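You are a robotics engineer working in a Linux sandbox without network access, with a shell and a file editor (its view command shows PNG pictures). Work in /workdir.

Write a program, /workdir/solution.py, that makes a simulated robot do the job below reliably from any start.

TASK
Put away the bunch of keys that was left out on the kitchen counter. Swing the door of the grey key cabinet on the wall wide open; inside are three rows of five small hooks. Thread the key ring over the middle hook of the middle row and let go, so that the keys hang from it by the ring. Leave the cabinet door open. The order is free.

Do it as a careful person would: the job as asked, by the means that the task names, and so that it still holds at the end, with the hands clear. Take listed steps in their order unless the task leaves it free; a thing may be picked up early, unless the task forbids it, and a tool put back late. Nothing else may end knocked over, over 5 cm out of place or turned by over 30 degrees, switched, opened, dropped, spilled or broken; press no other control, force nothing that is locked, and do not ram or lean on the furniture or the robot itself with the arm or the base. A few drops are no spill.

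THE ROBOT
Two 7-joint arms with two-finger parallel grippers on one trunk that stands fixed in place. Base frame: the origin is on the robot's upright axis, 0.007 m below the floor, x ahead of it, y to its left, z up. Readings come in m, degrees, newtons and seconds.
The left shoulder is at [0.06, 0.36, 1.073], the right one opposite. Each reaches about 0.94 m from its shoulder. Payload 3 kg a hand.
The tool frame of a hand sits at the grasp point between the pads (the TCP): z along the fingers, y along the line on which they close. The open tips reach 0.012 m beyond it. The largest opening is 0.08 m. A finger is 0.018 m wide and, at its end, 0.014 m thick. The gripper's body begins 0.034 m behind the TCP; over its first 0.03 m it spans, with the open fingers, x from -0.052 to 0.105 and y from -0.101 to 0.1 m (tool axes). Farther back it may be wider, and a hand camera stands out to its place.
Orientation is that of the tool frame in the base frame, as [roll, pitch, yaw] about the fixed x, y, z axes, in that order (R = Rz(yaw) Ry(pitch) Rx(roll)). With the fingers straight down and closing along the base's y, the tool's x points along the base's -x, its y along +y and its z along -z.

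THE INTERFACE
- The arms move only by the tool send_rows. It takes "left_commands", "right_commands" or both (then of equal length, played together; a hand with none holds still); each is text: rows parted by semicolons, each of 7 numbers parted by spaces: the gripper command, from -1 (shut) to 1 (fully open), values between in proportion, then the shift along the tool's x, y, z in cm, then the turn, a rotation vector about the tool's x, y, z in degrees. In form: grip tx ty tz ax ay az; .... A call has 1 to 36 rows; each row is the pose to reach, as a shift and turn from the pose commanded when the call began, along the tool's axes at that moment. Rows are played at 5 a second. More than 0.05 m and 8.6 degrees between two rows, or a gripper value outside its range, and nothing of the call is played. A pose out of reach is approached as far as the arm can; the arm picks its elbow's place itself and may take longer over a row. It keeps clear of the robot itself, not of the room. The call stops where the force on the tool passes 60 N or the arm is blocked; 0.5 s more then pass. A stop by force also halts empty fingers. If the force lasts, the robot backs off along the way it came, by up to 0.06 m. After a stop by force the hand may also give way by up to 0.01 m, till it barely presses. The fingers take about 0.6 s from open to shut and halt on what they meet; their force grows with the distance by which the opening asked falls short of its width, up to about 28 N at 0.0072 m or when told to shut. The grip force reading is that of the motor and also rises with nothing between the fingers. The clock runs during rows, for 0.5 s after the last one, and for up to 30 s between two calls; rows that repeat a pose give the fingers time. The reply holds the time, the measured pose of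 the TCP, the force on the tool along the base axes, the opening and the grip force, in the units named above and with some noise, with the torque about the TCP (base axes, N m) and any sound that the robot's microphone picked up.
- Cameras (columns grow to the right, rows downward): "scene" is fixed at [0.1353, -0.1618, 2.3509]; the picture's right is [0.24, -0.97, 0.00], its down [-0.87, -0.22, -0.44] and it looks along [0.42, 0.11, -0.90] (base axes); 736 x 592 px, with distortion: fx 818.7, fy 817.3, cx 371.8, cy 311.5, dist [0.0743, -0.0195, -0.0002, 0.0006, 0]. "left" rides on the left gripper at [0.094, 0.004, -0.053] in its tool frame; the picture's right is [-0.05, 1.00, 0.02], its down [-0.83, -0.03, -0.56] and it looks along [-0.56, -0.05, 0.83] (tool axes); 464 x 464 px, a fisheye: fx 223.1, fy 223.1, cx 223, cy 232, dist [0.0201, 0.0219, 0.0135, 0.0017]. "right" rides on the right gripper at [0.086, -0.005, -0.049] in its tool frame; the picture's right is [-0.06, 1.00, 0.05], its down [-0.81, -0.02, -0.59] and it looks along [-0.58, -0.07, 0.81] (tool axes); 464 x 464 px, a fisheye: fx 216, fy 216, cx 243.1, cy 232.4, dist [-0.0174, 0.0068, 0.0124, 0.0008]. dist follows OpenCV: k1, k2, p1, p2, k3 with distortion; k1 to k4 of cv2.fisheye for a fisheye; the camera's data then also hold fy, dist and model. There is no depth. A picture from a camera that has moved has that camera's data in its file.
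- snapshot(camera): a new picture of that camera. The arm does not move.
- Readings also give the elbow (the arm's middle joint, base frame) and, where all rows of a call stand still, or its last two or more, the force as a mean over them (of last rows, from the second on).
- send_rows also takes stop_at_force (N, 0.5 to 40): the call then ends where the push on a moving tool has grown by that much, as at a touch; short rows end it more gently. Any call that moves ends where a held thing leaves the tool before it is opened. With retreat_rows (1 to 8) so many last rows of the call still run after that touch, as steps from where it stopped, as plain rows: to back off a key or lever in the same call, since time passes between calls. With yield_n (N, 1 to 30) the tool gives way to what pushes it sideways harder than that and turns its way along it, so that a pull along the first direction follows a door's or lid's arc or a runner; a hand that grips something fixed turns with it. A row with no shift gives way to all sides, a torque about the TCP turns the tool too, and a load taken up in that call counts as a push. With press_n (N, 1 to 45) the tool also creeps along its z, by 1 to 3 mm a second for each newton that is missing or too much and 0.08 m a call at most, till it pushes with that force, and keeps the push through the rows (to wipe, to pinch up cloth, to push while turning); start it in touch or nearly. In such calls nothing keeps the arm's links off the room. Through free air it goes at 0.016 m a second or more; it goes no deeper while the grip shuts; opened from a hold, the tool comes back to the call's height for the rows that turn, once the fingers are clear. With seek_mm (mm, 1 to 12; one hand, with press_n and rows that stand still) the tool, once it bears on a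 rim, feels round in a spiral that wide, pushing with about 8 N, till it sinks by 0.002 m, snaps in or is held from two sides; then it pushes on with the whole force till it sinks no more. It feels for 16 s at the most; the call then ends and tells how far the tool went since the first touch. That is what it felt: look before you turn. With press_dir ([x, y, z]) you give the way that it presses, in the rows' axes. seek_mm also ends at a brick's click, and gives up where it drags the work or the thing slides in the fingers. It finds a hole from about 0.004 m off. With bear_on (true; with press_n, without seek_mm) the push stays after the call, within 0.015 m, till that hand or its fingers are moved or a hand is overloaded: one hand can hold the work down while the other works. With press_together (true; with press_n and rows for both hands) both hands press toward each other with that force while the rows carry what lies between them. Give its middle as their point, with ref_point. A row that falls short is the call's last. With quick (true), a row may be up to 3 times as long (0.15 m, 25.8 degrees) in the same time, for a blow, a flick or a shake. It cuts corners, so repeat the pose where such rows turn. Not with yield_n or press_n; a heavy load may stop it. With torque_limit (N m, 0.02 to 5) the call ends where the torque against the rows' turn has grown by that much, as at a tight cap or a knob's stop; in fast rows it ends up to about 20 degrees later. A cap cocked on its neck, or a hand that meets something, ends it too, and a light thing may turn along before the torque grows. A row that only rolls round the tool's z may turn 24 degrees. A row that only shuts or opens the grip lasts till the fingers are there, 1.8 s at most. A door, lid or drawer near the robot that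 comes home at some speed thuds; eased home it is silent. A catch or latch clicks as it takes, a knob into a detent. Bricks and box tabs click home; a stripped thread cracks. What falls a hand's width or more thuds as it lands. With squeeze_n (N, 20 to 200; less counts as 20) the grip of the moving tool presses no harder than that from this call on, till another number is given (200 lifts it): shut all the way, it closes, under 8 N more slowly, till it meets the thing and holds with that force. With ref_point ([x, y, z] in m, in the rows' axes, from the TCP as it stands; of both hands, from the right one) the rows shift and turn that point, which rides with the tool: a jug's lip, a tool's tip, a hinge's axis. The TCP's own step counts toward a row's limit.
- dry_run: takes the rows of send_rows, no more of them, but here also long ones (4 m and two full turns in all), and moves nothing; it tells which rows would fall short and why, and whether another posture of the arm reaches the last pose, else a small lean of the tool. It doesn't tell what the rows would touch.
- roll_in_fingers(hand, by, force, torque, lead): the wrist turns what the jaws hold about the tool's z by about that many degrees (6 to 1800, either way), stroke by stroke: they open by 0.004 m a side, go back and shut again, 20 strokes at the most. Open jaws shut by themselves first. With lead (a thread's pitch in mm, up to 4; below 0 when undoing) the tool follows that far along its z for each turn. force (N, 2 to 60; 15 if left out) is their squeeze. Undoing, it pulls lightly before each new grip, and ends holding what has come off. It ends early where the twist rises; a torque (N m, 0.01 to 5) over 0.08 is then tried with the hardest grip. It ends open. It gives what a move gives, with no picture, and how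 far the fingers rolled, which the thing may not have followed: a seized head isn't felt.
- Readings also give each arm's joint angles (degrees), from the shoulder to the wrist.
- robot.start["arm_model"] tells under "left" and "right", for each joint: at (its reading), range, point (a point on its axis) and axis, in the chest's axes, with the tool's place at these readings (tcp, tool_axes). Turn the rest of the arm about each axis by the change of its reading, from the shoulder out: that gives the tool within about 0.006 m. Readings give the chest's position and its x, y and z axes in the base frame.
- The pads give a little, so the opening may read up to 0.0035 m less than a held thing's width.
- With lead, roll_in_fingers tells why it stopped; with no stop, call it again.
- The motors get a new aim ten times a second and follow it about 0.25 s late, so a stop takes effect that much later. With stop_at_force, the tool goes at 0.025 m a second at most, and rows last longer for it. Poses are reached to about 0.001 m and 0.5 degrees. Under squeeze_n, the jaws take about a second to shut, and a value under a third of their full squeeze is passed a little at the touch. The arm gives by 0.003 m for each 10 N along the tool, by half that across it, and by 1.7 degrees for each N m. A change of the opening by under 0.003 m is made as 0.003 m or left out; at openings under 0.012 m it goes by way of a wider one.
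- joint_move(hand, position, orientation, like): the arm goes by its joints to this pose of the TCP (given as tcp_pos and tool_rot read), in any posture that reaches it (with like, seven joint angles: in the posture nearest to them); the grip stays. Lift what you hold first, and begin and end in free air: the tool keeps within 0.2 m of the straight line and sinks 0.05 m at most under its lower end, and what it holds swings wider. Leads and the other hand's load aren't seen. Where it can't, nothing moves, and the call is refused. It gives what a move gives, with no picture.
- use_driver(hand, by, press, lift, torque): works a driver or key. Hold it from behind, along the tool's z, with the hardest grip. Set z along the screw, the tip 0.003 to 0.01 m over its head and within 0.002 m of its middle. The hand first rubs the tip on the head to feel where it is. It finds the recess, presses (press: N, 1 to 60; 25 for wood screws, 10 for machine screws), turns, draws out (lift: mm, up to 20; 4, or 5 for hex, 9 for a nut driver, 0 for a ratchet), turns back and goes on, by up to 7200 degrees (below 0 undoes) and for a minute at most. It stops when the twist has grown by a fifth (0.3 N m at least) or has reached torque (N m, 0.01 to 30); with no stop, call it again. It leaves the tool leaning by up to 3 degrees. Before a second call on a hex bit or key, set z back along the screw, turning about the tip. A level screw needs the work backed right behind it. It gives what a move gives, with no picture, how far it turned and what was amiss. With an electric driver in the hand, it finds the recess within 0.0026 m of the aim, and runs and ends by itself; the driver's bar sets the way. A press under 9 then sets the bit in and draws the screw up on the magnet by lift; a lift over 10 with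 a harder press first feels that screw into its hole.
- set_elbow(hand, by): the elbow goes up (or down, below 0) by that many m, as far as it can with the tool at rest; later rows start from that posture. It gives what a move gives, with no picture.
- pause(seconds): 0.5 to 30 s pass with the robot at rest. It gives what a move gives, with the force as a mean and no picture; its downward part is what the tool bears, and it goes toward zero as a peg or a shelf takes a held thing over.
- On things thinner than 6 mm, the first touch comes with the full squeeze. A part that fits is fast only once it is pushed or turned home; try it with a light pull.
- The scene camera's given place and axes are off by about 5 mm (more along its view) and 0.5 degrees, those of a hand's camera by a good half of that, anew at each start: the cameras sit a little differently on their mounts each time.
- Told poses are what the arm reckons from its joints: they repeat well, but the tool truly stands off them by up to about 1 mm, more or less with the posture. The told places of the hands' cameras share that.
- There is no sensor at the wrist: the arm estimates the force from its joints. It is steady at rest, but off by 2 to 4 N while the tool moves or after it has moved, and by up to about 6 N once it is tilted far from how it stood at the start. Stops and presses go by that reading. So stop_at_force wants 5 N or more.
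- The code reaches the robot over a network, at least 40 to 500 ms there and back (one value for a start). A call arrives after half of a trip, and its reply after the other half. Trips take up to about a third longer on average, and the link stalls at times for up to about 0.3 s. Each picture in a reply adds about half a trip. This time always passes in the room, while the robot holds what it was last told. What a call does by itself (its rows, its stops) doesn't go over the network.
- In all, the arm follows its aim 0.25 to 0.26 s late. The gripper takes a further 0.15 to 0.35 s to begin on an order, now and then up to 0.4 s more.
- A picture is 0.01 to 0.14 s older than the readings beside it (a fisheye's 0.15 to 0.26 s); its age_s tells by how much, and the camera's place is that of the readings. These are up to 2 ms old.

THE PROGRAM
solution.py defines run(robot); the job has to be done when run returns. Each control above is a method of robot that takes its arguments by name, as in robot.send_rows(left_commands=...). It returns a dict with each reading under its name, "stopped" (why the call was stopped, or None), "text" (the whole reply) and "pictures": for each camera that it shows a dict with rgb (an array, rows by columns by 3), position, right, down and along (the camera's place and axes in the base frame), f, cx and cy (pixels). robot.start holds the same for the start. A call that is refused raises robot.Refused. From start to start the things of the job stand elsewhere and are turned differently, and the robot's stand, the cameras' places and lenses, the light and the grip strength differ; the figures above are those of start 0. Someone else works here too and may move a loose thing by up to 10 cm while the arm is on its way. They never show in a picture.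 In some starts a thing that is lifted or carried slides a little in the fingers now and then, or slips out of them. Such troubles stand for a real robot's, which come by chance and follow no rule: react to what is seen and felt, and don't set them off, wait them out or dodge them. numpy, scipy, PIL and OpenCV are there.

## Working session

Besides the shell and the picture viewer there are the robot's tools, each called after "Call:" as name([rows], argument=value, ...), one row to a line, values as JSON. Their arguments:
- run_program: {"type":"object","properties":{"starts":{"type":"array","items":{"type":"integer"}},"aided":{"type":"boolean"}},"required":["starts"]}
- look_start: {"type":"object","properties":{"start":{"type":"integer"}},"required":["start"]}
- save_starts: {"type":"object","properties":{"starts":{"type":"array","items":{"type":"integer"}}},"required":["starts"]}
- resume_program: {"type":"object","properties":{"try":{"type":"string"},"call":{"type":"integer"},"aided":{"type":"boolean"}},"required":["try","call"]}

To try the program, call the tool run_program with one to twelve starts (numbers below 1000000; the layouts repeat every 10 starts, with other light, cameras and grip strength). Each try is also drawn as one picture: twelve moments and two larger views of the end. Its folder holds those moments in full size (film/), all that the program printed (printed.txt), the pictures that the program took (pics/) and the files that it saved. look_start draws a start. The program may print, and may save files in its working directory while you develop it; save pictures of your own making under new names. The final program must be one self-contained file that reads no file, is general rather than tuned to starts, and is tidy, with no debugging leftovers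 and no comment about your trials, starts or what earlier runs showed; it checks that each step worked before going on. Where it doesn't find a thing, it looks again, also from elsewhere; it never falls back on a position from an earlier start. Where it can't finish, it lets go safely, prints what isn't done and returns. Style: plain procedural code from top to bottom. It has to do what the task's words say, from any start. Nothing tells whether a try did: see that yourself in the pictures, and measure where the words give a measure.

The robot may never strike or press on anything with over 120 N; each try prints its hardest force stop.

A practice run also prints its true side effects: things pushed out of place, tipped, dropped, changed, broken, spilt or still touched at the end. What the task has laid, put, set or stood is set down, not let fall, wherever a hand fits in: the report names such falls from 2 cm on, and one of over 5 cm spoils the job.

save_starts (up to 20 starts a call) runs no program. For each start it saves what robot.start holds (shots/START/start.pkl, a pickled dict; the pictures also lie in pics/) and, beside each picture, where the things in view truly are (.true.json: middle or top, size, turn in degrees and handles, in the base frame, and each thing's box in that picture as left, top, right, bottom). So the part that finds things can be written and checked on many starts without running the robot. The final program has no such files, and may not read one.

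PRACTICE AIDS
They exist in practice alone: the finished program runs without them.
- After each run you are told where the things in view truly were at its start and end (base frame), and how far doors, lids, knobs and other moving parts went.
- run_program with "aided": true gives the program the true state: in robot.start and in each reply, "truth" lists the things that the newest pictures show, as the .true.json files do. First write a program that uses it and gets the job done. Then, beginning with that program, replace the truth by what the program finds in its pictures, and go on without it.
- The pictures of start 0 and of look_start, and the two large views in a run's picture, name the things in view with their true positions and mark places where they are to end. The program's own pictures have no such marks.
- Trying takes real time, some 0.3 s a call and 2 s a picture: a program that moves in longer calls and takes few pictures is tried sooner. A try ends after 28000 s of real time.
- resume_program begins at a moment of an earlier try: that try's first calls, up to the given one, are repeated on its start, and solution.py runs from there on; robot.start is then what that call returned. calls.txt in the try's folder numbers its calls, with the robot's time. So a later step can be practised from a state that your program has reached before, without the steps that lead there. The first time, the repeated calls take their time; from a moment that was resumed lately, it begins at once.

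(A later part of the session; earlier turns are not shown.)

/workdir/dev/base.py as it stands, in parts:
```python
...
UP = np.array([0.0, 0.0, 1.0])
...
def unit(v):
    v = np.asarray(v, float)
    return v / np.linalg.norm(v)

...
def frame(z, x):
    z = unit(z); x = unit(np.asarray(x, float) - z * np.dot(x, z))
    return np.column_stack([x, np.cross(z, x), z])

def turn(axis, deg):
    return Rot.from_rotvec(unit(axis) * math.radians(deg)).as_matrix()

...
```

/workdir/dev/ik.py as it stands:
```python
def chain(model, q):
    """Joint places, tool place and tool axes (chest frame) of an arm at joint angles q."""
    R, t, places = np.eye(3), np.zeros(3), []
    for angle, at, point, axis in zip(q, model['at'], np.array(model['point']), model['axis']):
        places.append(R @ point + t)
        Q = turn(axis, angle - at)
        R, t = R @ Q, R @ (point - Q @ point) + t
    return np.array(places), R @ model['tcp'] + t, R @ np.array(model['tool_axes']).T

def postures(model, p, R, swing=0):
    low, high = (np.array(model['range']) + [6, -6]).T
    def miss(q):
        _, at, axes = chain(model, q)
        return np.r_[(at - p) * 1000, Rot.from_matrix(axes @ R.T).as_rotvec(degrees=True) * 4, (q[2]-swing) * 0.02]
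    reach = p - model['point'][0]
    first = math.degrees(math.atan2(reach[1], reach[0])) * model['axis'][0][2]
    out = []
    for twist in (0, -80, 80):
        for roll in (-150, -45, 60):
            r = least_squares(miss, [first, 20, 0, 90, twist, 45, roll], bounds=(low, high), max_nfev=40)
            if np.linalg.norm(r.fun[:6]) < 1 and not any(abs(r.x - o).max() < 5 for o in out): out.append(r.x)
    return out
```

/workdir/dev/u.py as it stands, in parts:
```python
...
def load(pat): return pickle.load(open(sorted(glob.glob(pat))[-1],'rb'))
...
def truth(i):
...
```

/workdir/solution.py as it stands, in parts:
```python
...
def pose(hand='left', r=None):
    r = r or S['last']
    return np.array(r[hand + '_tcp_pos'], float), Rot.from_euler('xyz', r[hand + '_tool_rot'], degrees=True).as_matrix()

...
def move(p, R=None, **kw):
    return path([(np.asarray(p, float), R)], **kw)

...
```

View /workdir/v/a.png

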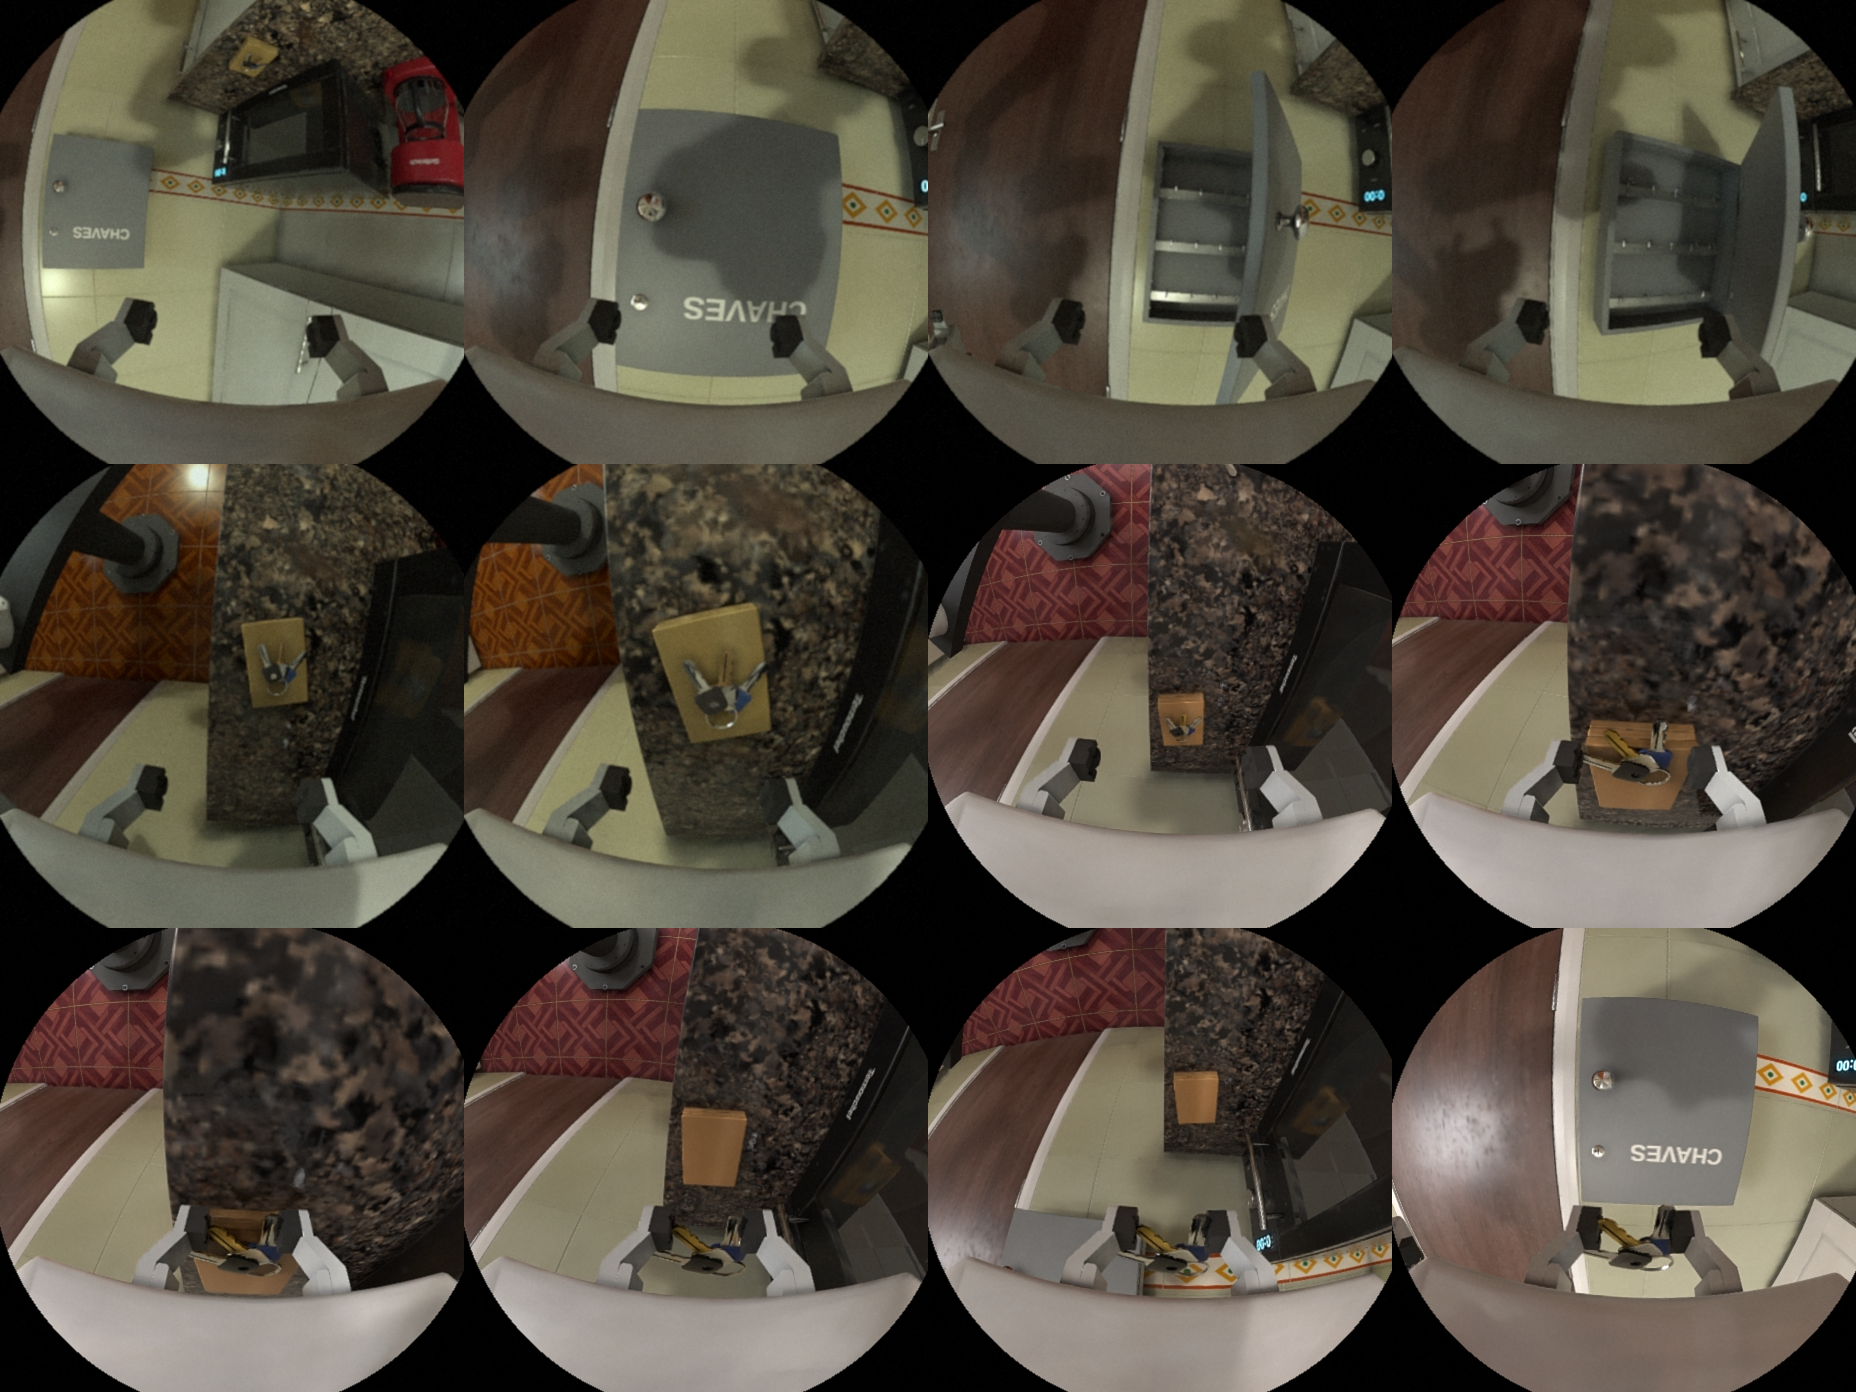

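```bash
cd /workdir && for s in 13 7 14; do cat runs/019_start$s/printed.txt | cut -c1-150; done; cat > /tmp/a.py <<'E'
exec(open('/workdir/dev/u.py').read())
for i in range(10):
    T=truth(i); piv,u,n=T['piv'],T['u'],T['n']
    room=lambda p: np.array([(p-piv)@u,(p-piv)@n,(p-piv)[2]])
    k=np.array(T['keys']['centre']) if 'keys' in T else None
    L=np.array([.06,.36,1.073]); R=np.array([.06,-.36,1.073]); hk=piv+.1495*u-.057*n
    print(i,'L',room(L)[:2],'R',room(R)[:2],'keys',None if k is None else room(k)[:2],None if k is None else (round(np.linalg.norm(k-L),3),round(np.linalg.norm(k-R),3)),'hook',round(np.linalg.norm(hk-L),3),round(np.linalg.norm(hk-R),3),T['now'])
m=pickle.load(open('shots/0/start.pkl','rb'))['arm_model']
print(m['right'])
E
python3 /tmp/a.py
```

```text
see 4.2 0.08 0.1 keys [ -5.8  39.  192.7] -64.0 0
over 17.9 0.0564 0.0 keys [27.8 -2.8 23.5] -28.0 0
shut2 22.7 0.0352 27.6 keys [28.6 -1.1  2.6] -29.0 0
h0.05 24.3 0.0352 27.3 keys [29.6 -1.5  2.1] -29.0 0
h0.15 26.2 0.0352 26.7 keys [29.3 -1.1  2.2] -29.0 1
e0 28.2 0.0352 27.5 keys [29.4 -2.2  1.6] -8.0 20
d0 30.8 0.0352 26.9 keys [29.2 -1.4  2.1] 21.0 70
e1 34.0 0.0352 26.9 keys [29.6 -1.7  2.2] -8.0 20
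d1 37.5 0.0352 26.3 keys [29.  -2.   2.7] 23.0 71
e2 40.8 0.0352 26.4 keys [32.  -2.6  3.4] -5.0 26
d2 43.4 0.0352 25.9 keys [30.4 -2.9  4.6] 29.0 75
e3 46.1 0.0352 26.3 keys [31.3 -2.7  4.8] -5.0 25
STOP t 49.0 stop stopped in row 8 (left hand): the held thing left the tool; the commanded pose is now the  p [0.5017, 0.0181, 1.344] rot [-179.2, 69.
ERR stopped in row 8 (left hand): the held thing left the tool; the commanded pose is now the measured one
see 4.6 0.08 0.0 keys [-175.9   20.5  192. ] 134.0 0
over 22.9 0.0578 0.0 keys [-26.3   2.4  23.6] 174.0 0
shut2 28.5 0.0353 27.1 keys [-26.2   1.9   2.1] 174.0 0
h0.05 30.6 0.0353 27.4 keys [-26.2   2.3   2.5] 174.0 1
h0.15 33.1 0.0353 27.3 keys [-26.5   2.1   2.5] 174.0 1
e0 35.5 0.0353 27.9 keys [-25.6   2.6   2.6] 168.0 20
d0 38.7 0.0353 26.3 keys [-19.7   2.8   2.7] -167.0 70
e1 42.0 0.0353 26.8 keys [-20.    2.4   2.9] 167.0 20
d1 45.2 0.0351 26.5 keys [-20.2   3.2   2.8] -167.0 70
e2 48.3 0.0353 26.5 keys [-20.2   2.5   2.9] 167.0 20
d2 51.9 0.0353 26.6 keys [-19.5   2.9   3.2] -167.0 70
e3 55.0 0.0353 26.3 keys [-19.5   2.8   2.4] 167.0 20
d3 58.3 0.0353 26.3 keys [-20.1   2.5   2.8] -167.0 70
see 4.0 0.0801 0.0 keys [-18.4  49.5 191.6] 124.0 0
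over 17.7 0.0549 0.1 keys [-27.4  -1.   24.1] 172.0 0
shut2 22.2 0.0354 27.0 keys [-27.6   0.7   1.5] 171.0 0
h0.05 23.5 0.0354 27.6 keys [-28.4   0.1   1.8] 171.0 1
h0.15 25.4 0.0354 27.4 keys [-28.    0.8   2.3] 171.0 1
e0 26.9 0.0354 26.8 keys [-27.8   1.    2.6] 159.0 20
d0 29.2 0.0351 26.4 keys [-25.7   0.5   2.4] -173.0 70
e1 31.7 0.0351 25.2 keys [-25.6   0.8   2.9] 160.0 20
d1 34.2 0.0351 25.2 keys [-20.2   0.6   2.4] -175.0 70
e2 36.5 0.0351 25.6 keys [-21.1   1.2   3.1] 159.0 20
d2 38.9 0.0351 25.8 keys [-20.7   0.7   1.7] -174.0 70
e3 41.2 0.0351 26.4 keys [-21.2   0.4   2.3] 159.0 20
d3 43.7 0.0351 26.4 keys [-20.9   0.6   2.1] -174.0 70
0 L [0.2574 0.8561] R [0.7589 0.3395] keys [-0.1018  0.2384] (np.float64(0.726), np.float64(0.876)) hook 0.949 0.764 18.2
1 L [0.2467 0.8145] R [0.7541 0.3037] keys [-0.1086  0.308 ] (np.float64(0.634), np.float64(0.874)) hook 0.905 0.739 0.0
2 L [0.2866 0.7949] R [0.8135 0.3041] keys [-0.1119  0.2408] (np.float64(0.696), np.float64(0.937)) hook 0.892 0.789 14.3
3 L [0.2064 0.8085] R [0.7709 0.3616] keys [-0.1089  0.2942] (np.float64(0.62), np.float64(0.894)) hook 0.895 0.781 19.4
4 L [0.2409 0.8911] R [0.694  0.3316] keys [-0.1197  0.2814] (np.float64(0.72), np.float64(0.825)) hook 0.981 0.708 0.0
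5 L [0.2999 0.7971] R [0.7786 0.2593] keys [-0.1216  0.272 ] (np.float64(0.686), np.float64(0.91)) hook 0.898 0.742 15.3
6 L [0.2682 0.7963] R [0.7524 0.2634] keys [-0.1238  0.282 ] (np.float64(0.663), np.float64(0.888)) hook 0.889 0.717 16.6
7 L [0.1905 0.8322] R [0.7119 0.3356] keys [-0.0914  0.1244] (np.float64(0.773), np.float64(0.841)) hook 0.92 0.724 0.0
8 L [0.1893 0.6065] R [0.9088 0.5801] keys [-0.1078  0.143 ] (np.float64(0.565), np.float64(1.114)) hook 0.705 1.019 18.4
9 L [0.2803 0.869 ] R [0.7554 0.3279] keys [-0.1078  0.1622] (np.float64(0.816), np.float64(0.888)) hook 0.964 0.755 20.4
{'at': [30.99, -21.18, 5.67, 75.45, 2.54, 125.68, 37.9], 'range': [[-164.0, 164.0], [-99.0, 99.0], [-164.0, 164.0], [6.0, 174.0], [-164.0, 164.0], [-33.0, 179.0], [-209.0, 119.0]], 'point': [[0.06, -0.36, 0.0], [0.06, -0.36, 0.0], [-0.0379, -0.4188, 0.2947], [0.0235, -0.3724, 0.3243], [0.2302, -0.2078, 0.6149], [0.2302, -0.2078, 0.6149], [0.2997, -0.1539, 0.5078]], 'axis': [[0.0, 0.0, 1.0], [-0.515, 0.8572, 0.0], [-0.3097, -0.1861, 0.9324], [-0.5915, 0.8055, -0.0357], [0.6428, 0.4978, 0.5823], [-0.6124, 0.7905, 0.0003], [-0.0012, -0.0006, -1.0]], 'slides': [False, False, False, False, False, False, False], 'tcp': [0.2995, -0.154, 0.4078], 'tool_axes': [[-1.0, 0.0024, 0.0012], [0.0024, 1.0, -0.0006], [-0.0012, -0.0006, -1.0]]}
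```

```bash
cd /workdir && cat > /tmp/a.py <<'E'
exec(open('/workdir/dev/u.py').read()); exec(open('/workdir/dev/ik.py').read())
def facing(d, pitch): return frame(d * math.cos(math.radians(pitch)) - UP * math.sin(math.radians(pitch)), -UP - d)
for i in (0,4,9,2):
    T=truth(i); piv,u,n=T['piv'],T['u'],T['n']
    W=lambda a,b,c: piv+a*u+b*n+c*UP
    k=np.array(T['keys']['centre']); kn=(k-piv)@n
    m=pickle.load(open(f'shots/{i}/start.pkl','rb'))['arm_model']['right']
    print(i)
    for tag,p,R in [('pick85',k+u*.05,facing(-u,85)),('pick80',k+u*.05,facing(-u,80)),('pick75',k+u*.05,facing(-u,75)),('pick70',k+u*.05,facing(-u,70)),('pick60',k+u*.05,facing(-u,60)),('wait',W(.05,.35,-.3),facing(-u,30)),('mid',W(.25,.35,-.15),facing(unit(-u-n),30)),
        ('front',W(.33,.3,-.05),facing(-n,30)),('in',W(.33,.11,-.05),facing(-n,30)),('push',W(.072,.177,-.05),facing(-n,30)),('push20',W(.072,.177,-.1),facing(turn(UP,20)@-n,30)),('hook',W(.15,-.035,-.03),facing(-n,30)),('hook15',W(.15,-.035,-.03),facing(-n,15))]:
        print('  ',tag,[np.round(q).astype(int).tolist() for q in postures(m,p-[0,0,1.073],R)])
E
python3 /tmp/a.py; cat dev/ba.py
```

```text
0
   pick85 [[37, 63, 0, 40, 1, 73, -7]]
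   pick80 [[37, 55, -1, 55, 2, 60, -8]]
   pick75 [[37, 50, 0, 65, 3, 50, -9]]
   pick70 [[37, 48, 0, 72, 4, 41, -10]]
   pick60 [[43, 45, -7, 81, 18, 25, -20], [37, 44, 0, 82, 9, 24, -14], [47, 45, -12, 81, 24, 26, -23]]
   wait [[-5, 35, 51, 106, -137, 15, 113], [70, 27, -24, 100, 158, 5, -147]]
   mid [[-5, -38, 52, 145, -39, 23, 84], [56, -21, 0, 141, -74, 49, 105], [4, -32, 44, 144, -52, 29, 93]]
   front [[21, -24, 35, 124, -46, 88, 104], [64, -19, 0, 122, -56, 99, 112], [40, -20, 20, 123, -51, 94, 108], [5, -31, 46, 125, -39, 82, 99], [47, -20, 13, 123, -53, 96, 109]]
   in [[27, -23, 6, 128, -61, 72, 98], [35, -23, 0, 128, -63, 74, 99], [20, -23, 12, 129, -58, 70, 97]]
   push [[45, 25, 0, 70, -60, 88, 96]]
   push20 [[51, 14, -11, 95, -63, 60, 95], [43, 14, -3, 95, -65, 61, 96]]
   hook [[29, 15, -6, 84, -59, 67, 87], [24, 15, 0, 84, -61, 68, 88], [35, 16, -13, 84, -58, 66, 87]]
   hook15 [[25, 15, 0, 90, -79, 69, 100], [36, 15, -13, 90, -76, 66, 99], [73, 24, -61, 91, -59, 54, 95], [57, 18, -38, 90, -69, 61, 98]]
4
   pick85 [[35, 44, 0, 72, 0, 58, -4], [49, 46, -20, 72, 17, 60, -12]]
   pick80 [[50, 43, -19, 79, 18, 51, -13], [35, 41, 0, 79, 1, 50, -4], [30, 41, 7, 79, -5, 50, -2]]
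   pick75 [[44, 39, -11, 85, 12, 42, -11], [35, 39, 0, 85, 2, 41, -5]]
   pick70 [[36, 37, -1, 90, 3, 33, -6], [25, 38, 12, 90, -10, 33, 1], [48, 38, -15, 90, 17, 34, -14]]
   pick60 [[35, 35, 0, 98, 6, 17, -9], [26, 36, 10, 98, -9, 17, 1], [55, 38, -21, 96, 35, 21, -27], [40, 35, -5, 98, 13, 17, -14], [47, 36, -12, 97, 23, 18, -20]]
   wait [[-30, 35, 70, 121, -141, 22, 113], [93, 22, -51, 116, 158, 11, -141]]
   mid [[5, -47, 42, 155, -36, 27, 81], [55, -33, 0, 151, -72, 53, 104], [22, -39, 28, 153, -56, 37, 95], [29, -36, 22, 152, -60, 40, 97]]
   front [[9, -42, 39, 134, -35, 83, 96], [62, -29, 2, 131, -54, 104, 113], [32, -33, 24, 133, -46, 93, 105], [41, -31, 17, 132, -48, 96, 108]]
   in [[3, -38, 19, 140, -51, 63, 91], [29, -35, 0, 138, -62, 75, 97], [-5, -40, 24, 140, -47, 59, 88], [20, -35, 7, 139, -59, 71, 95]]
   push [[41, 11, 0, 90, -60, 86, 101], [54, 12, -15, 90, -58, 84, 100]]
   push20 [[36, 2, 0, 109, -67, 60, 99]]
   hook [[17, 3, 0, 99, -63, 64, 90]]
   hook15 [[18, 3, 0, 105, -81, 66, 103]]
9
   pick85 []
   pick80 [[29, 61, 0, 45, 2, 65, -13]]
   pick75 [[30, 55, -2, 57, 6, 54, -15]]
   pick70 [[29, 51, 0, 66, 6, 44, -16]]
   pick60 [[30, 47, -1, 77, 13, 27, -22], [36, 47, -8, 76, 23, 29, -27]]
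   wait [[-8, 35, 53, 107, -137, 16, 113], [72, 27, -29, 101, 158, 5, -145]]
   mid [[-4, -37, 51, 145, -42, 26, 86], [55, -21, 0, 141, -74, 51, 105], [8, -30, 41, 143, -55, 33, 95], [43, -22, 10, 141, -71, 47, 104]]
   front [[25, -23, 31, 123, -47, 92, 106], [63, -19, 0, 122, -55, 101, 113], [47, -19, 13, 123, -52, 97, 110], [4, -31, 46, 125, -39, 84, 100]]
   in [[12, -25, 17, 130, -56, 69, 96], [34, -23, 0, 129, -62, 76, 100], [6, -26, 22, 130, -54, 67, 95], [28, -24, 4, 129, -61, 74, 99]]
   push [[44, 24, 0, 71, -60, 89, 96], [49, 25, -8, 72, -57, 87, 95]]
   push20 [[58, 14, -22, 96, -60, 59, 95], [39, 13, 0, 95, -65, 62, 96], [53, 13, -15, 96, -62, 60, 95], [45, 13, -6, 96, -64, 61, 96]]
   hook [[22, 14, 0, 85, -61, 69, 89]]
   hook15 [[23, 13, 0, 91, -79, 69, 100], [52, 15, -34, 92, -72, 63, 99], [83, 35, -80, 94, -43, 46, 88], [59, 17, -43, 92, -69, 61, 98]]
2
   pick85 []
   pick80 []
   pick75 []
   pick70 []
   pick60 [[43, 60, 0, 55, 4, 35, -7]]
   wait [[53, 35, 0, 108, 14, -23, -10], [51, 35, -4, 84, -154, -2, -203], [20, 37, 31, 92, -129, 10, 113], [69, 37, -18, 83, 158, -2, -145]]
   mid [[-1, -21, 57, 132, -58, 36, 99], [62, -10, 0, 130, -74, 51, 106], [47, -10, 14, 130, -72, 49, 106]]
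   front [[14, -12, 49, 113, -48, 94, 109], [66, -8, 2, 112, -55, 100, 113], [27, -10, 38, 112, -51, 96, 110], [44, -8, 23, 112, -53, 98, 112]]
   in [[44, -13, 0, 120, -62, 79, 103], [20, -15, 21, 120, -57, 75, 100], [0, -18, 38, 121, -52, 70, 98], [26, -14, 15, 120, -59, 76, 101]]
   push [[71, 49, -47, 45, -26, 87, 82], [52, 44, 0, 42, -60, 96, 89], [59, 44, -17, 43, -48, 92, 87], [67, 47, -36, 44, -34, 89, 84]]
   push20 [[82, 31, -47, 82, -40, 55, 86], [48, 25, 0, 80, -63, 66, 94], [55, 25, -10, 80, -59, 64, 93], [76, 29, -38, 82, -45, 57, 88]]
   hook [[34, 25, -3, 71, -59, 73, 87], [63, 30, -46, 73, -37, 64, 80]]
   hook15 [[33, 23, 0, 78, -77, 74, 98], [42, 24, -12, 78, -73, 71, 97], [77, 38, -66, 81, -41, 54, 88], [56, 26, -31, 79, -65, 66, 96]]
exec(open('/workdir/dev/u.py').read())
import itertools
out={}
for run,s in (('006',11),('005',11),('006',2),('005',2),('006',5),('006',8),('005',8)):
    T=truth(s); D=[pickle.load(open(f,'rb')) for f in sorted(glob.glob(f'runs/{run}_start{s}/snap*_k*.pkl'))]
    o=np.array(T['keys']['centre'])-UP*0.0275; res=0.0008; w,h=260,500
    sift=cv2.SIFT_create(contrastThreshold=0.02); F=[]
    for d in D:
        im=cv2.cvtColor(gam(rectify(d['pic'],o,T['u'],T['n'],w,h,res)),cv2.COLOR_RGB2GRAY)
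        kp,de=sift.detectAndCompute(im,None); xy=np.array([k.pt for k in kp])
        P=o+((xy[:,0]-(w-1)/2)*res)[:,None]*T['u']+((xy[:,1]-(h-1)/2)*res)[:,None]*T['n']
        F.append((xy,de,project(d['pic'],P)))
    M=[]
    for i,j in itertools.combinations(range(len(D)),2):
        m=[a for a,b in cv2.BFMatcher().knnMatch(F[i][1],F[j][1],k=2) if a.distance<.7*b.distance and np.linalg.norm(F[i][0][a.queryIdx]-F[j][0][a.trainIdx])<15]
        if len(m)>5: M.append((i,j,F[i][2][[a.queryIdx for a in m]],F[j][2][[a.trainIdx for a in m]]))
    def resid(x):
        P=[corrected(d,x[1:]) for d in D]
        return np.concatenate([(on_plane(P[i],a,o+UP*x[0],UP)-on_plane(P[j],b,o+UP*x[0],UP))[:,:2].ravel() for i,j,a,b in M])*1000
    for n in (7,10):
        r=least_squares(resid,np.zeros(n),loss='soft_l1',f_scale=0.3,x_scale=1e-3)
        print(run,s,len(D),len(r.fun)//2,'med before %.2f after %.2f'%(np.median(abs(resid(np.zeros(7)))),np.median(abs(r.fun))),'z',round((o[2]+r.x[0]-T['piv'][2])*1000,1),'t',r.x[1:4]*1000,'rot',np.degrees(r.x[4:7]),r.x[7:]*100)
        if n==7 and run=='006': out[s]=r.x[1:]
    print('   mount spread', np.std([pose('left',d['read'])[1].T@(d['pic']['position']-pose('left',d['read'])[0]) for d in D],0)*1000)
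pickle.dump(out,open('dev/cal.pkl','wb'))
```

```bash
mkdir -p /workdir/src && cd /workdir && cat > src/core.py <<'E'
"""Hangs the bunch of keys from the counter on the middle hook of the key cabinet.

The left hand pulls the door ajar by its knob and lays the keys so that their blades
overhang the plaques they lie on. The hand that reaches the hook takes them by the
blades, which leaves the ring free, pushes the door wide open and threads the ring.

A pose is a pair (position, axes as columns). Lengths are in m and angles in degrees.
The cabinet's frame sits on the hinge at the door's mid-height; its axes run along the
wall toward the door's free edge, out of the wall, and up.
"""
import math
from types import SimpleNamespace

import cv2
import numpy as np
from scipy.spatial.transform import Rotation

UP = np.array([0.0, 0.0, 1.0])


class Trouble(Exception):
    """A step could not be done."""


# ---------------------------------------------------------------- geometry

def unit(v):
    v = np.asarray(v, float)
    return v / np.linalg.norm(v, axis=-1, keepdims=True)


def heading(angle):
    return np.array([math.cos(math.radians(angle)), math.sin(math.radians(angle)), 0.0])


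def bearing(direction, zero):
    """Angle about the vertical from one direction to another, within half a turn."""
    return math.degrees(math.atan2(np.cross(zero, direction)[2], np.dot(zero[:2], direction[:2])))


def turn(axis, angle):
    return Rotation.from_rotvec(unit(axis) * angle, degrees=True).as_matrix()


def turn_between(axes, other):
    """Rotation vector, in the first axes, that leads to the other ones."""
    return Rotation.from_matrix(axes.T @ other).as_rotvec(degrees=True)


def facing(direction, pitch):
    """Tool axes with the fingers pitched down from a level direction and the camera below."""
    z = direction * math.cos(math.radians(pitch)) - UP * math.sin(math.radians(pitch))
    y = np.cross(UP, direction)
    return np.column_stack([np.cross(y, z), y, z])


def at(pose, points):
    """Base-frame places of points given in the frame of a pose."""
    return pose[0] + np.asarray(points, float) @ pose[1].T


def within(pose, points):
    """Places of base-frame points in the frame of a pose."""
    return (points - pose[0]) @ pose[1]


def swung(pose, angle):
    """The frame of the door when it is opened by a further angle."""
    return pose[0], turn(UP, -angle) @ pose[1]


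# ---------------------------------------------------------------- moving the arms

def set_up(robot):
    rig = SimpleNamespace(robot=robot, now=dict(robot.start), aim={}, grip={}, shoulder={}, lens={})
    for hand in ("left", "right"):
        rig.aim[hand] = tool(rig, hand)
        rig.grip[hand] = 1.0
        rig.shoulder[hand] = np.add(rig.now["chest position"], rig.now["arm_model"][hand]["point"][0])
        rig.lens[hand] = np.zeros(3)
    return rig


def tool(rig, hand):
    axes = Rotation.from_euler("xyz", rig.now[hand + "_tool_rot"], degrees=True).as_matrix()
    return np.array(rig.now[hand + "_tcp_pos"], float), axes


def lean_needed(rig, hand, position, axes):
    """The least lean of the fingers away from the shoulder that brings a pose within reach."""
    reach = position - rig.shoulder[hand]
    about = np.cross(axes[:, 2], reach)
    for lean in range(60):
        fingers = turn(about, lean) @ axes[:, 2]
        wrist = reach - 0.207 * fingers
        if math.hypot(wrist @ fingers, np.linalg.norm(np.cross(wrist, fingers)) - 0.088) < 0.706:
            break
    return about, lean


def reachable(rig, hand, position, axes):
    return position, turn(*lean_needed(rig, hand, position, axes)) @ axes


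def go(rig, hand, *way, step=0.03, opening=None, hold=0, **options):
    """Moves a tool through poses. Tells whether a touch that was asked for ended the move."""
    if opening is not None:
        rig.grip[hand] = opening / 0.04 - 1
    poses = [rig.aim[hand]]
    for position, axes in way:
        start, start_axes = poses[-1]
        twist = turn_between(start_axes, axes)
        count = math.ceil(max(1, np.linalg.norm(position - start) / step, np.linalg.norm(twist) / 7))
        for part in np.arange(1, count + 1) / count:
            turned = Rotation.from_rotvec(twist * part, degrees=True).as_matrix()
            poses.append((start + (position - start) * part, start_axes @ turned))
    poses = poses[1:] + poses[-1:] * hold
    for first in range(0, len(poses), 36):
        batch, aim = poses[first:first + 36], rig.aim[hand]
        rows = [[rig.grip[hand], *within(aim, p) * 100, *turn_between(aim[1], a)] for p, a in batch]
        text = "; ".join(" ".join(f"{value:.4f}" for value in row) for row in rows)
        rig.now.update(rig.robot.send_rows(**{hand + "_commands": text}, **options))
        stopped = rig.now["stopped"]
        rig.aim[hand] = tool(rig, hand) if stopped else batch[-1]
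        if stopped and "stop_at_force" in options:
            return True
        if stopped:
            raise Trouble(f"the {hand} hand was {stopped}")
        if np.linalg.norm(tool(rig, hand)[0] - batch[-1][0]) > 0.012:
            raise Trouble(f"the {hand} hand fell short of its goal")
    return False


def nudge(rig, hand, shift, **options):
    position, axes = rig.aim[hand]
    return go(rig, hand, (position + shift, axes), **options)


def swing(rig, hand, goal, posture):
    """Takes the arm through free air to a pose, in a posture like the given joint angles."""
    angles = Rotation.from_matrix(goal[1]).as_euler("xyz", degrees=True)
    try:
        rig.now.update(rig.robot.joint_move(
            hand=hand, position=goal[0].tolist(), orientation=angles.tolist(), like=posture))
    except rig.robot.Refused:
        go(rig, hand, goal)
        return
    rig.aim[hand] = tool(rig, hand)
    if rig.now["stopped"]:
        raise Trouble(f"the {hand} hand was {rig.now['stopped']}")


E
cat > dev/proxy.py <<'E'


import pickle, time as _time
np.set_printoptions(precision=4, suppress=True, linewidth=200)
class Proxy:
    def __init__(s, robot):
        s.r = robot; s.start = robot.start; s.Refused = robot.Refused; s.n = 0; s.k = 0
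        s.last = {k: v for k, v in robot.start.items() if k != 'pictures'}; s.log = open('log.txt', 'w'); s.truth = {}
        s.keep(robot.start)
    def keep(s, r):
        t = r.get('truth') or []
        if isinstance(t, dict): t = t['things']
        s.seen = [x['name'] for x in t]
        for x in t: s.truth[x['name']] = x
    def thing(s, name):
        return [v for k, v in s.truth.items() if name in k]
    def __getattr__(s, name):
        def call(**kw):
            import sys
            f = sys._getframe(1); names = []
            while f and f.f_code.co_name != 'run': names.append(f.f_code.co_name); f = f.f_back
            where = '/'.join(x for x in names[::-1] if x not in ('go', 'nudge', 'swing', 'look', '<listcomp>'))
            try: r = getattr(s.r, name)(**kw)
            except s.Refused as e:
                print('REFUSED', where, name, str(e)[:150]); raise
            s.k += 1
            s.last.update({k: v for k, v in r.items() if k != 'pictures'}); L = s.last
            h = kw.get('hand') or kw.get('camera') or ('left' if 'left_commands' in kw else 'right')
            if name == 'snapshot':
                s.n += 1; s.keep(r)
                pickle.dump({'pic': r['pictures'][h], 'truth': r.get('truth'), 'read': dict(L), 'tag': where, 'cam': h}, open('snap%03d_%s.pkl' % (s.n, where.split('/')[-1]), 'wb'))
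                print(s.k, 'snap', s.n, where, file=s.log, flush=True)
            elif h != 'scene':
                print(s.k, name, where, h, 't', L['time'], 'p', L[h + '_tcp_pos'], 'F', L[h + '_wrist_force'], 'o', L[h + '_opening'], L[h + '_grip_force'], 'q', [round(q) for q in L[h + '_joint angles']], r.get('stopped') or '', file=s.log, flush=True)
            return r
        return call
_run = run
def run(robot):
    t = _time.process_time()
    try: _run(Proxy(robot))
    except Trouble as e: print('TROUBLE', e)
    print('cpu', round(_time.process_time() - t))
E
cat > dev/m1.py <<'E'
def look(rig, hand):
    return rig.robot.snapshot(camera=hand)

def true_keys(rig, hand):
    look(rig, hand)
    t = rig.robot.thing('bunch')[0]
    return np.array(t['centre']), turn(UP, t['yaw'])

def report(rig, hand, room, tag):
    look(rig, hand); t = rig.robot.thing('bunch')[0]; k = np.array(t['centre'])
    T = tool(rig, hand)
    print(tag, rig.now['time'], 'o', rig.now[hand + '_opening'], 'in tool', np.round(within(T, k) * 1000, 1), 'room', np.round(within(room, k) * 1000, 1), t.get('tilt'), 'err', np.round((T[0] - rig.aim[hand][0]) * 1000, 1), np.round(turn_between(T[1], rig.aim[hand][1]), 1), 'F', rig.now[hand + '_wrist_force'])
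    return within(T, k)

def fetch(rig, hand, room):
    u, n, _ = room[1].T
    swing(rig, 'left', reachable(rig, 'left', at(room, [-0.07, 0.25, -0.19]), facing(-n, 90)), [10, 20, 0, 90, 0, 70, -30])
    for attempt in range(5):
        keys = true_keys(rig, 'left')
        top = max(rig.robot.thing('plaque'), key=lambda t: t['centre'][2]); c = np.array(top['centre']) + UP * 0.004
        k = max(range(4), key=lambda k: heading(top['yaw'] + 90 * k) @ (n if hand == 'left' else u))
        e = heading(top['yaw'] + 90 * k); edge = c + e * (0.055, 0.0375)[k % 2]
        ex = keys[1][:, 0]; b = bearing(ex, n)
        direct = -35 < b < 165
        if direct: goal = edge - e * 0.0105 - np.cross(UP, e) * 0.01 + UP * 0.0035, turn(UP, 30 + bearing(e, heading(0)))
        else: goal = c + UP * 0.0035 + u * 0.005, turn(UP, -20 + bearing(n, heading(0)))
        c0 = b if direct else (b + 180 + 35) % 360 - 35
        c1 = bearing(goal[1][:, 0], n) if direct else 160
        def down(p, c): return reachable(rig, 'left', p, facing(turn(UP, c) @ -n, 90))
        g = at(keys, [-0.004, 0, 0])
        go(rig, 'left', down(g + UP * 0.06 + u * 0.015, c0), down(g + UP * 0.02, c0), opening=0.064, hold=1, step=0.025)
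        look(rig, 'left')
        nudge(rig, 'left', -UP * 0.018, stop_at_force=5, step=0.002)
        go(rig, 'left', opening=0, hold=5, squeeze_n=20); report(rig, 'left', room, 'pinch')
        p = rig.aim['left'][0]; g2 = at(goal, [-0.004, 0, 0]); g2[2] = p[2]
        go(rig, 'left', *[down(p + (g2 - p) * f + UP * 0.003, c0 + (c1 - c0) * f) for f in (0, 0.5, 1)], down(g2 + UP * 0.001, c1), step=0.01)
        go(rig, 'left', opening=0.064, hold=3)
        go(rig, 'left', down(g2 + UP * 0.04, c1), step=0.02, hold=1); report(rig, 'left', room, 'laid')
        if direct: break
    if hand == 'right':
        go(rig, 'left', down(g2 + UP * 0.12 + n * 0.08, 60))
        swing(rig, 'left', (np.array([0.25, 0.36, 1.45]), facing(heading(0), 90)), [0, -30, 0, 90, 0, 120, -45])
        swing(rig, 'right', (at(room, [0.1, 0.3, -0.15]), facing(-u, 70)), [40, 20, 0, 90, 0, 50, -10])
    keys = true_keys(rig, hand)
    e = keys[1] @ heading(-30)
    t = keys[0] + e * 0.0245 + np.cross(UP, e) * 0.0025 + UP * 0.0025
    _, R = reachable(rig, hand, t + UP * 0.03 - e * 0.02, facing(-e, 90))
    lean = math.degrees(math.acos(-R[2, 2])); R = facing(-e, 90 - lean * 1.1); print('lean', lean)
    go(rig, hand, reachable(rig, hand, t + UP * 0.06 - e * 0.06, R), opening=0.056, hold=1); look(rig, hand)
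    go(rig, hand, (t + UP * 0.025, R), hold=1); look(rig, hand)
    print(go(rig, hand, (t, R), step=0.003, stop_at_force=5))
    go(rig, hand, opening=0, hold=7, squeeze_n=30); report(rig, hand, room, 'shut')
    nudge(rig, hand, UP * 0.03, step=0.015)
    if hand == 'right': go(rig, hand, (at(room, [0.0, 0.33, -0.28]), facing(-u, 55)), hold=1)
    else: go(rig, hand, (at(room, [-0.05, 0.3, -0.2]), facing(-n, 60)), hold=1)
    report(rig, hand, room, 'lifted')
    return R.T @ keys[1]

def ajar(rig, room, a0):
    def knob(a, out=0.0):
        d = swung(room, a)
        return at(d, [0.253, 0.026 + out, -0.036]), facing(-d[1][:, 1], 35)
    d = swung(room, a0)
    swing(rig, 'left', (at(d, [0.19, 0.17, 0.04]), knob(a0)[1]), [40, 10, 0, 90, 0, 30, -45]); look(rig, 'left')
    go(rig, 'left', knob(a0, 0.04), opening=0.08, hold=1); look(rig, 'left')
    go(rig, 'left', knob(a0), stop_at_force=8)
    go(rig, 'left', opening=0, hold=6, squeeze_n=25)
    go(rig, 'left', *[knob(a) for a in np.linspace(a0, 50, 20)[1:]])
    go(rig, 'left', opening=0.08, hold=3)
    go(rig, 'left', knob(50, 0.06), hold=1); look(rig, 'left')
    go(rig, 'left', (at(room, [0.08, 0.36, 0.03]), facing(-room[1][:, 1], 40)), hold=1); look(rig, 'left')

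def run(robot):
    rig = set_up(robot)
    door = robot.thing('door')[0]
    piv = np.array(door['pivot']); knob = np.array(door['handles'][0])
    u = turn(UP, door['now'] + 5.87) @ unit((knob - piv) * [1, 1, 0]); n = np.cross(u, UP)
    room = piv, np.column_stack([u, n, UP])
    go(rig, 'right', (np.array([0.22, -0.36, 1.45]), facing(heading(0), 90)), hold=1); look(rig, 'right')
    for o in (0.03, 0.08): go(rig, 'right', opening=o, hold=4); look(rig, 'right')
    go(rig, 'left', (np.array([0.38, 0.2, 1.38]), facing(heading(-15), 30)), hold=1); look(rig, 'left')
    for o in (0.03, 0.08): go(rig, 'left', opening=o, hold=4); look(rig, 'left')
    R = facing(-n, 30)
    lean = lean_needed(rig, 'left', at(room, [0.15, -0.035, -0.03]), R)[1]
    hand = 'left' if lean == 0 else 'right'; print(hand, lean)
    if hand == 'right': A = fetch(rig, hand, room)
    ajar(rig, room, door['now'])
    if hand == 'left':
        A = fetch(rig, hand, room)
        swing(rig, hand, (at(room, [0.1, 0.34, -0.03]), R), [30, -10, 0, 130, 0, 10, -45])
    else:
        swing(rig, 'left', (np.array([0.22, 0.45, 1.45]), facing(heading(0), 90)), [-20, -30, 0, 90, 0, 120, -45])
        swing(rig, hand, (at(room, [0.15, 0.34, -0.05]), R), [50, 10, 10, 90, -55, 90, 100])
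    report(rig, hand, room, 'front')
    go(rig, hand, (at(room, [0.33, 0.3, -0.03]), R), (at(room, [0.33, 0.11, -0.03]), R), hold=1); report(rig, hand, room, 'in')
    go(rig, hand, *[reachable(rig, hand, at(room, [0.26 * math.cos(a) + 0.108, 0.26 * math.sin(a) - 0.08, -0.03]), R) for a in np.radians(np.linspace(45, 98, 30))], hold=1)
    report(rig, hand, room, 'pushed')
    go(rig, hand, (at(room, [0.2, 0.17, 0.03]), R), hold=1); report(rig, hand, room, 'v1')
    go(rig, hand, reachable(rig, hand, at(room, [0.15, 0.04, 0.06]), R), hold=1); report(rig, hand, room, 'v2')
    go(rig, hand, reachable(rig, hand, at(room, [0.2, 0.03, 0.0]), R), hold=1); kc = report(rig, hand, room, 'v3')
    def ring_at(p): return at(room, p) - R @ (kc + A @ [-0.0265, -0.001, 0]), R
    go(rig, hand, ring_at([0.1495, -0.024, 0.021]), step=0.015, hold=1); kc = report(rig, hand, room, 't0')
    print(go(rig, hand, ring_at([0.1495, -0.044, 0.0145]), ring_at([0.1495, -0.052, 0.008]), ring_at([0.1495, -0.055, 0.007]), step=0.003, stop_at_force=6)); report(rig, hand, room, 't1')
    print(nudge(rig, hand, -UP * 0.018 + n * 0.005, step=0.001, stop_at_force=5)); report(rig, hand, room, 'tug'); print('   ring', within(room, at(tool(rig, hand), kc + A @ [-0.0265, -0.001, 0])))
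    go(rig, hand, opening=0.07, hold=6); report(rig, hand, room, 'open')
    nudge(rig, hand, n * 0.04, step=0.005, hold=1); report(rig, hand, room, 'back')
    go(rig, hand, reachable(rig, hand, at(room, [0.17, 0.06, 0.02]), R), hold=1); report(rig, hand, room, 'c1')
    go(rig, hand, (at(room, [0.22, 0.2, 0.03]), R), hold=1); report(rig, hand, room, 'c2')
E
cat src/core.py dev/m1.py dev/proxy.py > solution.py
```

```text
(no output)
```

Call:
run_program(starts=[1,4], aided=true)

```text
start 1: the program ran to its end; ended at 94 s after 72 calls; force stops 0; side effects: none; picture: runs/020_start1/film.png
truly, at the start (base frame, m): key cabinet door middle [0.707, -0.155, 1.297], turned to 0.0 degrees (shut 0.0, open 105.0); bunch of keys middle [0.669, 0.251, 0.935], turned 150.0 degrees
truly, at the end (base frame, m): key cabinet door middle [0.722, 0.078, 1.297], turned to 101.9 degrees (shut 0.0, open 105.0); bunch of keys middle [0.742, -0.19, 1.275], turned 119.0 degrees; middle third key hook top [0.742, -0.189, 1.306], turned -136.0 degrees
truly, parts that move: key cabinet door turns from 0 (shut) to 105 (open) degrees: 0 at the start, 0 to 101.9 on the way, 101.9 at the end; microwave door turns from 0 (shut) to 100 (open) degrees: 0 at the start, 0 to 0 on the way, 0 at the end; microwave time dial turns from 0 (shut) to 330 (open) degrees: -0 at the start, -0 to -0 on the way, -0 at the end; microwave stop button slides from 0 (shut) to 2 (open) mm: -0 at the start, -0 to -0 on the way, -0 at the end; microwave start button slides from 0 (shut) to 2 (open) mm: -0 at the start, -0 to -0 on the way, -0 at the end; microwave turntable turns from 0 (shut) to 90 (open) degrees: 0 at the start, 0 to 0 on the way, 0 at the end; right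 counter cupboard door turns from 0 (shut) to 94 (open) degrees: 0 at the start, 0 to 0 on the way, 0 at the end
left 0
pinch 43.9 o 0.0497 in tool [ 3.4 -0.8  9.1] room [-107.2  306.5 -363. ] 0 err [-0.1  0.   0.2] [0. 0. 0.] F [-0.1, -0.4, 1.1]
laid 48.9 o 0.0637 in tool [ 2.9 -0.3 48.7] room [-115.5  357.5 -363. ] 0 err [-0.5  1.  -0.2] [-0.1  0.3 -0.2] F [-0.2, -0.3, 0.5]
lean 0.0
False
shut 57.3 o 0.0354 in tool [-25.3   2.3   2.1] room [-115.5  357.5 -363. ] 0 err [-0.5  0.7 -0.4] [-0.1  0.1 -0.1] F [-0.7, -0.3, 1.5]
lifted 60.5 o 0.0354 in tool [-25.3   1.6   2.1] room [ -52.1  278.1 -189. ] 30 err [-0.3  1.   0.1] [0.  0.1 0.1] F [0.2, 1.5, -0.8]
front 62.5 o 0.0354 in tool [-25.3   2.4   2.1] room [ 97.9 325.7  -9. ] 60 err [0. 0. 0.] [0. 0. 0.] F [2.9, 1.5, -0.8]
in 66.9 o 0.0354 in tool [-25.3   1.9   3.3] room [328.4  95.1  -9. ] 60 err [-0.5  0.2  0.7] [-0.3  0.2 -0.4] F [2.1, 1.1, -0.2]
pushed 74.0 o 0.0354 in tool [-25.5   1.7   2.6] room [ 69.8 162.4  -9. ] 60 err [0.3 0.1 0.2] [ 0.   0.1 -0.1] F [3.0, 0.5, -0.9]
v1 75.8 o 0.0354 in tool [-24.5   2.1   2.1] room [198.5 156.3  51. ] 60 err [-0.6 -0.1  0.8] [-0.1  0.1 -0.1] F [2.4, 1.1, -0.5]
v2 77.7 o 0.0354 in tool [-25.2   2.4   1.7] room [147.9  25.7  81. ] 60 err [ 0.1 -0.4  0. ] [-0.1  0.1 -0.1] F [2.7, 0.2, 0.0]
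v3 79.1 o 0.0354 in tool [-25.2   2.    2.1] room [198.7  15.6  21. ] 60 err [-0.5 -0.4  0.2] [-0.4  0.1 -0.2] F [2.7, 0.0, -0.2]
t0 80.8 o 0.0354 in tool [-25.4   2.5   1.9] room [164.  -13.3   2. ] 60 err [-0.1 -1.   0.1] [-0.3  0.1 -0.2] F [2.2, -0.4, -1.0]
False
t1 84.2 o 0.0354 in tool [-24.9   2.    2.2] room [164.6 -43.7 -13. ] 60 err [-0.3 -0.3  0. ] [-0.3  0.2 -0.2] F [1.9, 1.5, -0.5]
True
tug 86.0 o 0.0354 in tool [-25.    2.1   1.8] room [164.6 -42.3 -14. ] 60 err [0. 0. 0.] [0. 0. 0.] F [2.3, 0.7, 0.8]
   ring [ 0.1502 -0.0538  0.0058]
open 88.2 o 0.0705 in tool [-23.5  19.8  17.6] room [147.6 -56.3 -23. ] 87 err [ 0.3 -1.1  0.1] [0. 0. 0.] F [2.0, 0.4, 0.0]
back 90.9 o 0.0705 in tool [-44.   17.3  52.4] room [150.4 -56.4 -23. ] 87 err [-0.  -1.  -0.4] [0. 0. 0.] F [2.0, 0.1, 0.6]
c1 92.4 o 0.0705 in tool [-20.3  20.1 121.9] room [150.4 -56.4 -23. ] 87 err [-0.2 -1.1  0.2] [0.2 0.1 0.1] F [2.5, 0.2, -0.1]
c2 94.2 o 0.0705 in tool [-81.5  69.4 248.5] room [150.4 -56.4 -23. ] 87 err [-0.1 -0.9  0.3] [0.2 0.1 0.1] F [3.3, 0.0, -0.1]
cpu 0

start 4: the program ran to its end; ended at 77 s after 40 calls; force stops 0; side effects: house keys is still touched; picture: runs/020_start4/film.png
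truly, at the start (base frame, m): key cabinet door middle [0.696, -0.281, 1.306], turned to 0.0 degrees (shut 0.0, open 105.0); bunch of keys middle [0.724, 0.113, 0.944], turned 124.0 degrees; middle third key hook top [0.727, -0.318, 1.315], turned -141.0 degrees
truly, at the end (base frame, m): key cabinet door middle [0.696, -0.281, 1.306], turned to 0.0 degrees (shut 0.0, open 105.0); bunch of keys middle [0.617, 0.091, 1.038], turned -106.0 degrees; blank pine plaque middle [0.724, 0.117, 0.936], turned -38.0 degrees; blank pine plaque middle [0.72, 0.114, 0.928], turned -38.0 degrees; blank pine plaque middle [0.72, 0.114, 0.92], turned 141.0 degrees; microwave door middle [0.843, 0.17, 1.067], turned to 0.0 degrees (shut 0.0, open 100.0); microwave stop button middle [0.969, -0.014, 0.966], slid to -0.0 (shut 0.0, open 0.002); microwave time dial middle [0.975, -0.037, 1.073], turned to -0.0 degrees (shut 0.0, open 330.0); teaspoon middle [0.527, 0.434, 0.923], turned 132.0 degrees; coffee machine switch middle [0.747, 0.446, 0.934], turned to -7.0 degrees (shut -7.0, open 7.0); microwave start button middle [0.996, -0.049, 0.966], slid to -0.0 (shut 0.0, open 0.002); microwave turntable middle [0.989, 0.276, 0.965], turned to 0.0 degrees (shut 0.0, open 90.0)
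truly, parts that move: key cabinet door turns from 0 (shut) to 105 (open) degrees: 0 at the start, 0 to 0 on the way, 0 at the end; microwave door turns from 0 (shut) to 100 (open) degrees: 0 at the start, 0 to 0 on the way, 0 at the end; microwave time dial turns from 0 (shut) to 330 (open) degrees: -0 at the start, -0 to -0 on the way, -0 at the end; microwave stop button slides from 0 (shut) to 2 (open) mm: -0 at the start, -0 to -0 on the way, -0 at the end; microwave start button slides from 0 (shut) to 2 (open) mm: -0 at the start, -0 to -0 on the way, -0 at the end; microwave turntable turns from 0 (shut) to 90 (open) degrees: 0 at the start, 0 to 0 on the way, 0 at the end; coffee machine switch turns from -7 (shut) to 7 (open) degrees: -7 at the start, -7 to -7 on the way, -7 at the end; right counter cupboard door turns from 0 (shut) to 94 (open) degrees: 0 at the start, 0 to 0 on the way, 0 at the end
right 59
pinch 32.2 o 0.0498 in tool [ 3.3 -1.   9.4] room [-119.7  281.3 -363. ] 0 err [-0.1 -0.1  0.1] [0. 0. 0.] F [0.6, 0.2, 1.6]
laid 41.8 o 0.0638 in tool [ 4.5  0.1 48.3] room [ -88.4  288.7 -362. ] 0 err [-0.4  0.1 -0. ] [-0.3  0.1 -0. ] F [0.1, 0.6, -2.1]
lean 0.0
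False
shut 63.7 o 0.0354 in tool [-24.8   1.4   3.4] room [ -89.2  288.1 -362. ] 0 err [0.1 0.4 0.8] [-0.1  0.2  0.2] F [-0.7, 0.2, -0.8]
lifted 68.4 o 0.0354 in tool [-24.5   1.5   3.7] room [ -22.7  331.6 -268. ] 35 err [0.4 0.4 0.9] [ 0.   0.1 -0.1] F [0.4, -1.1, 0.3]
TROUBLE the left hand fell short of its goal
cpu 0
```

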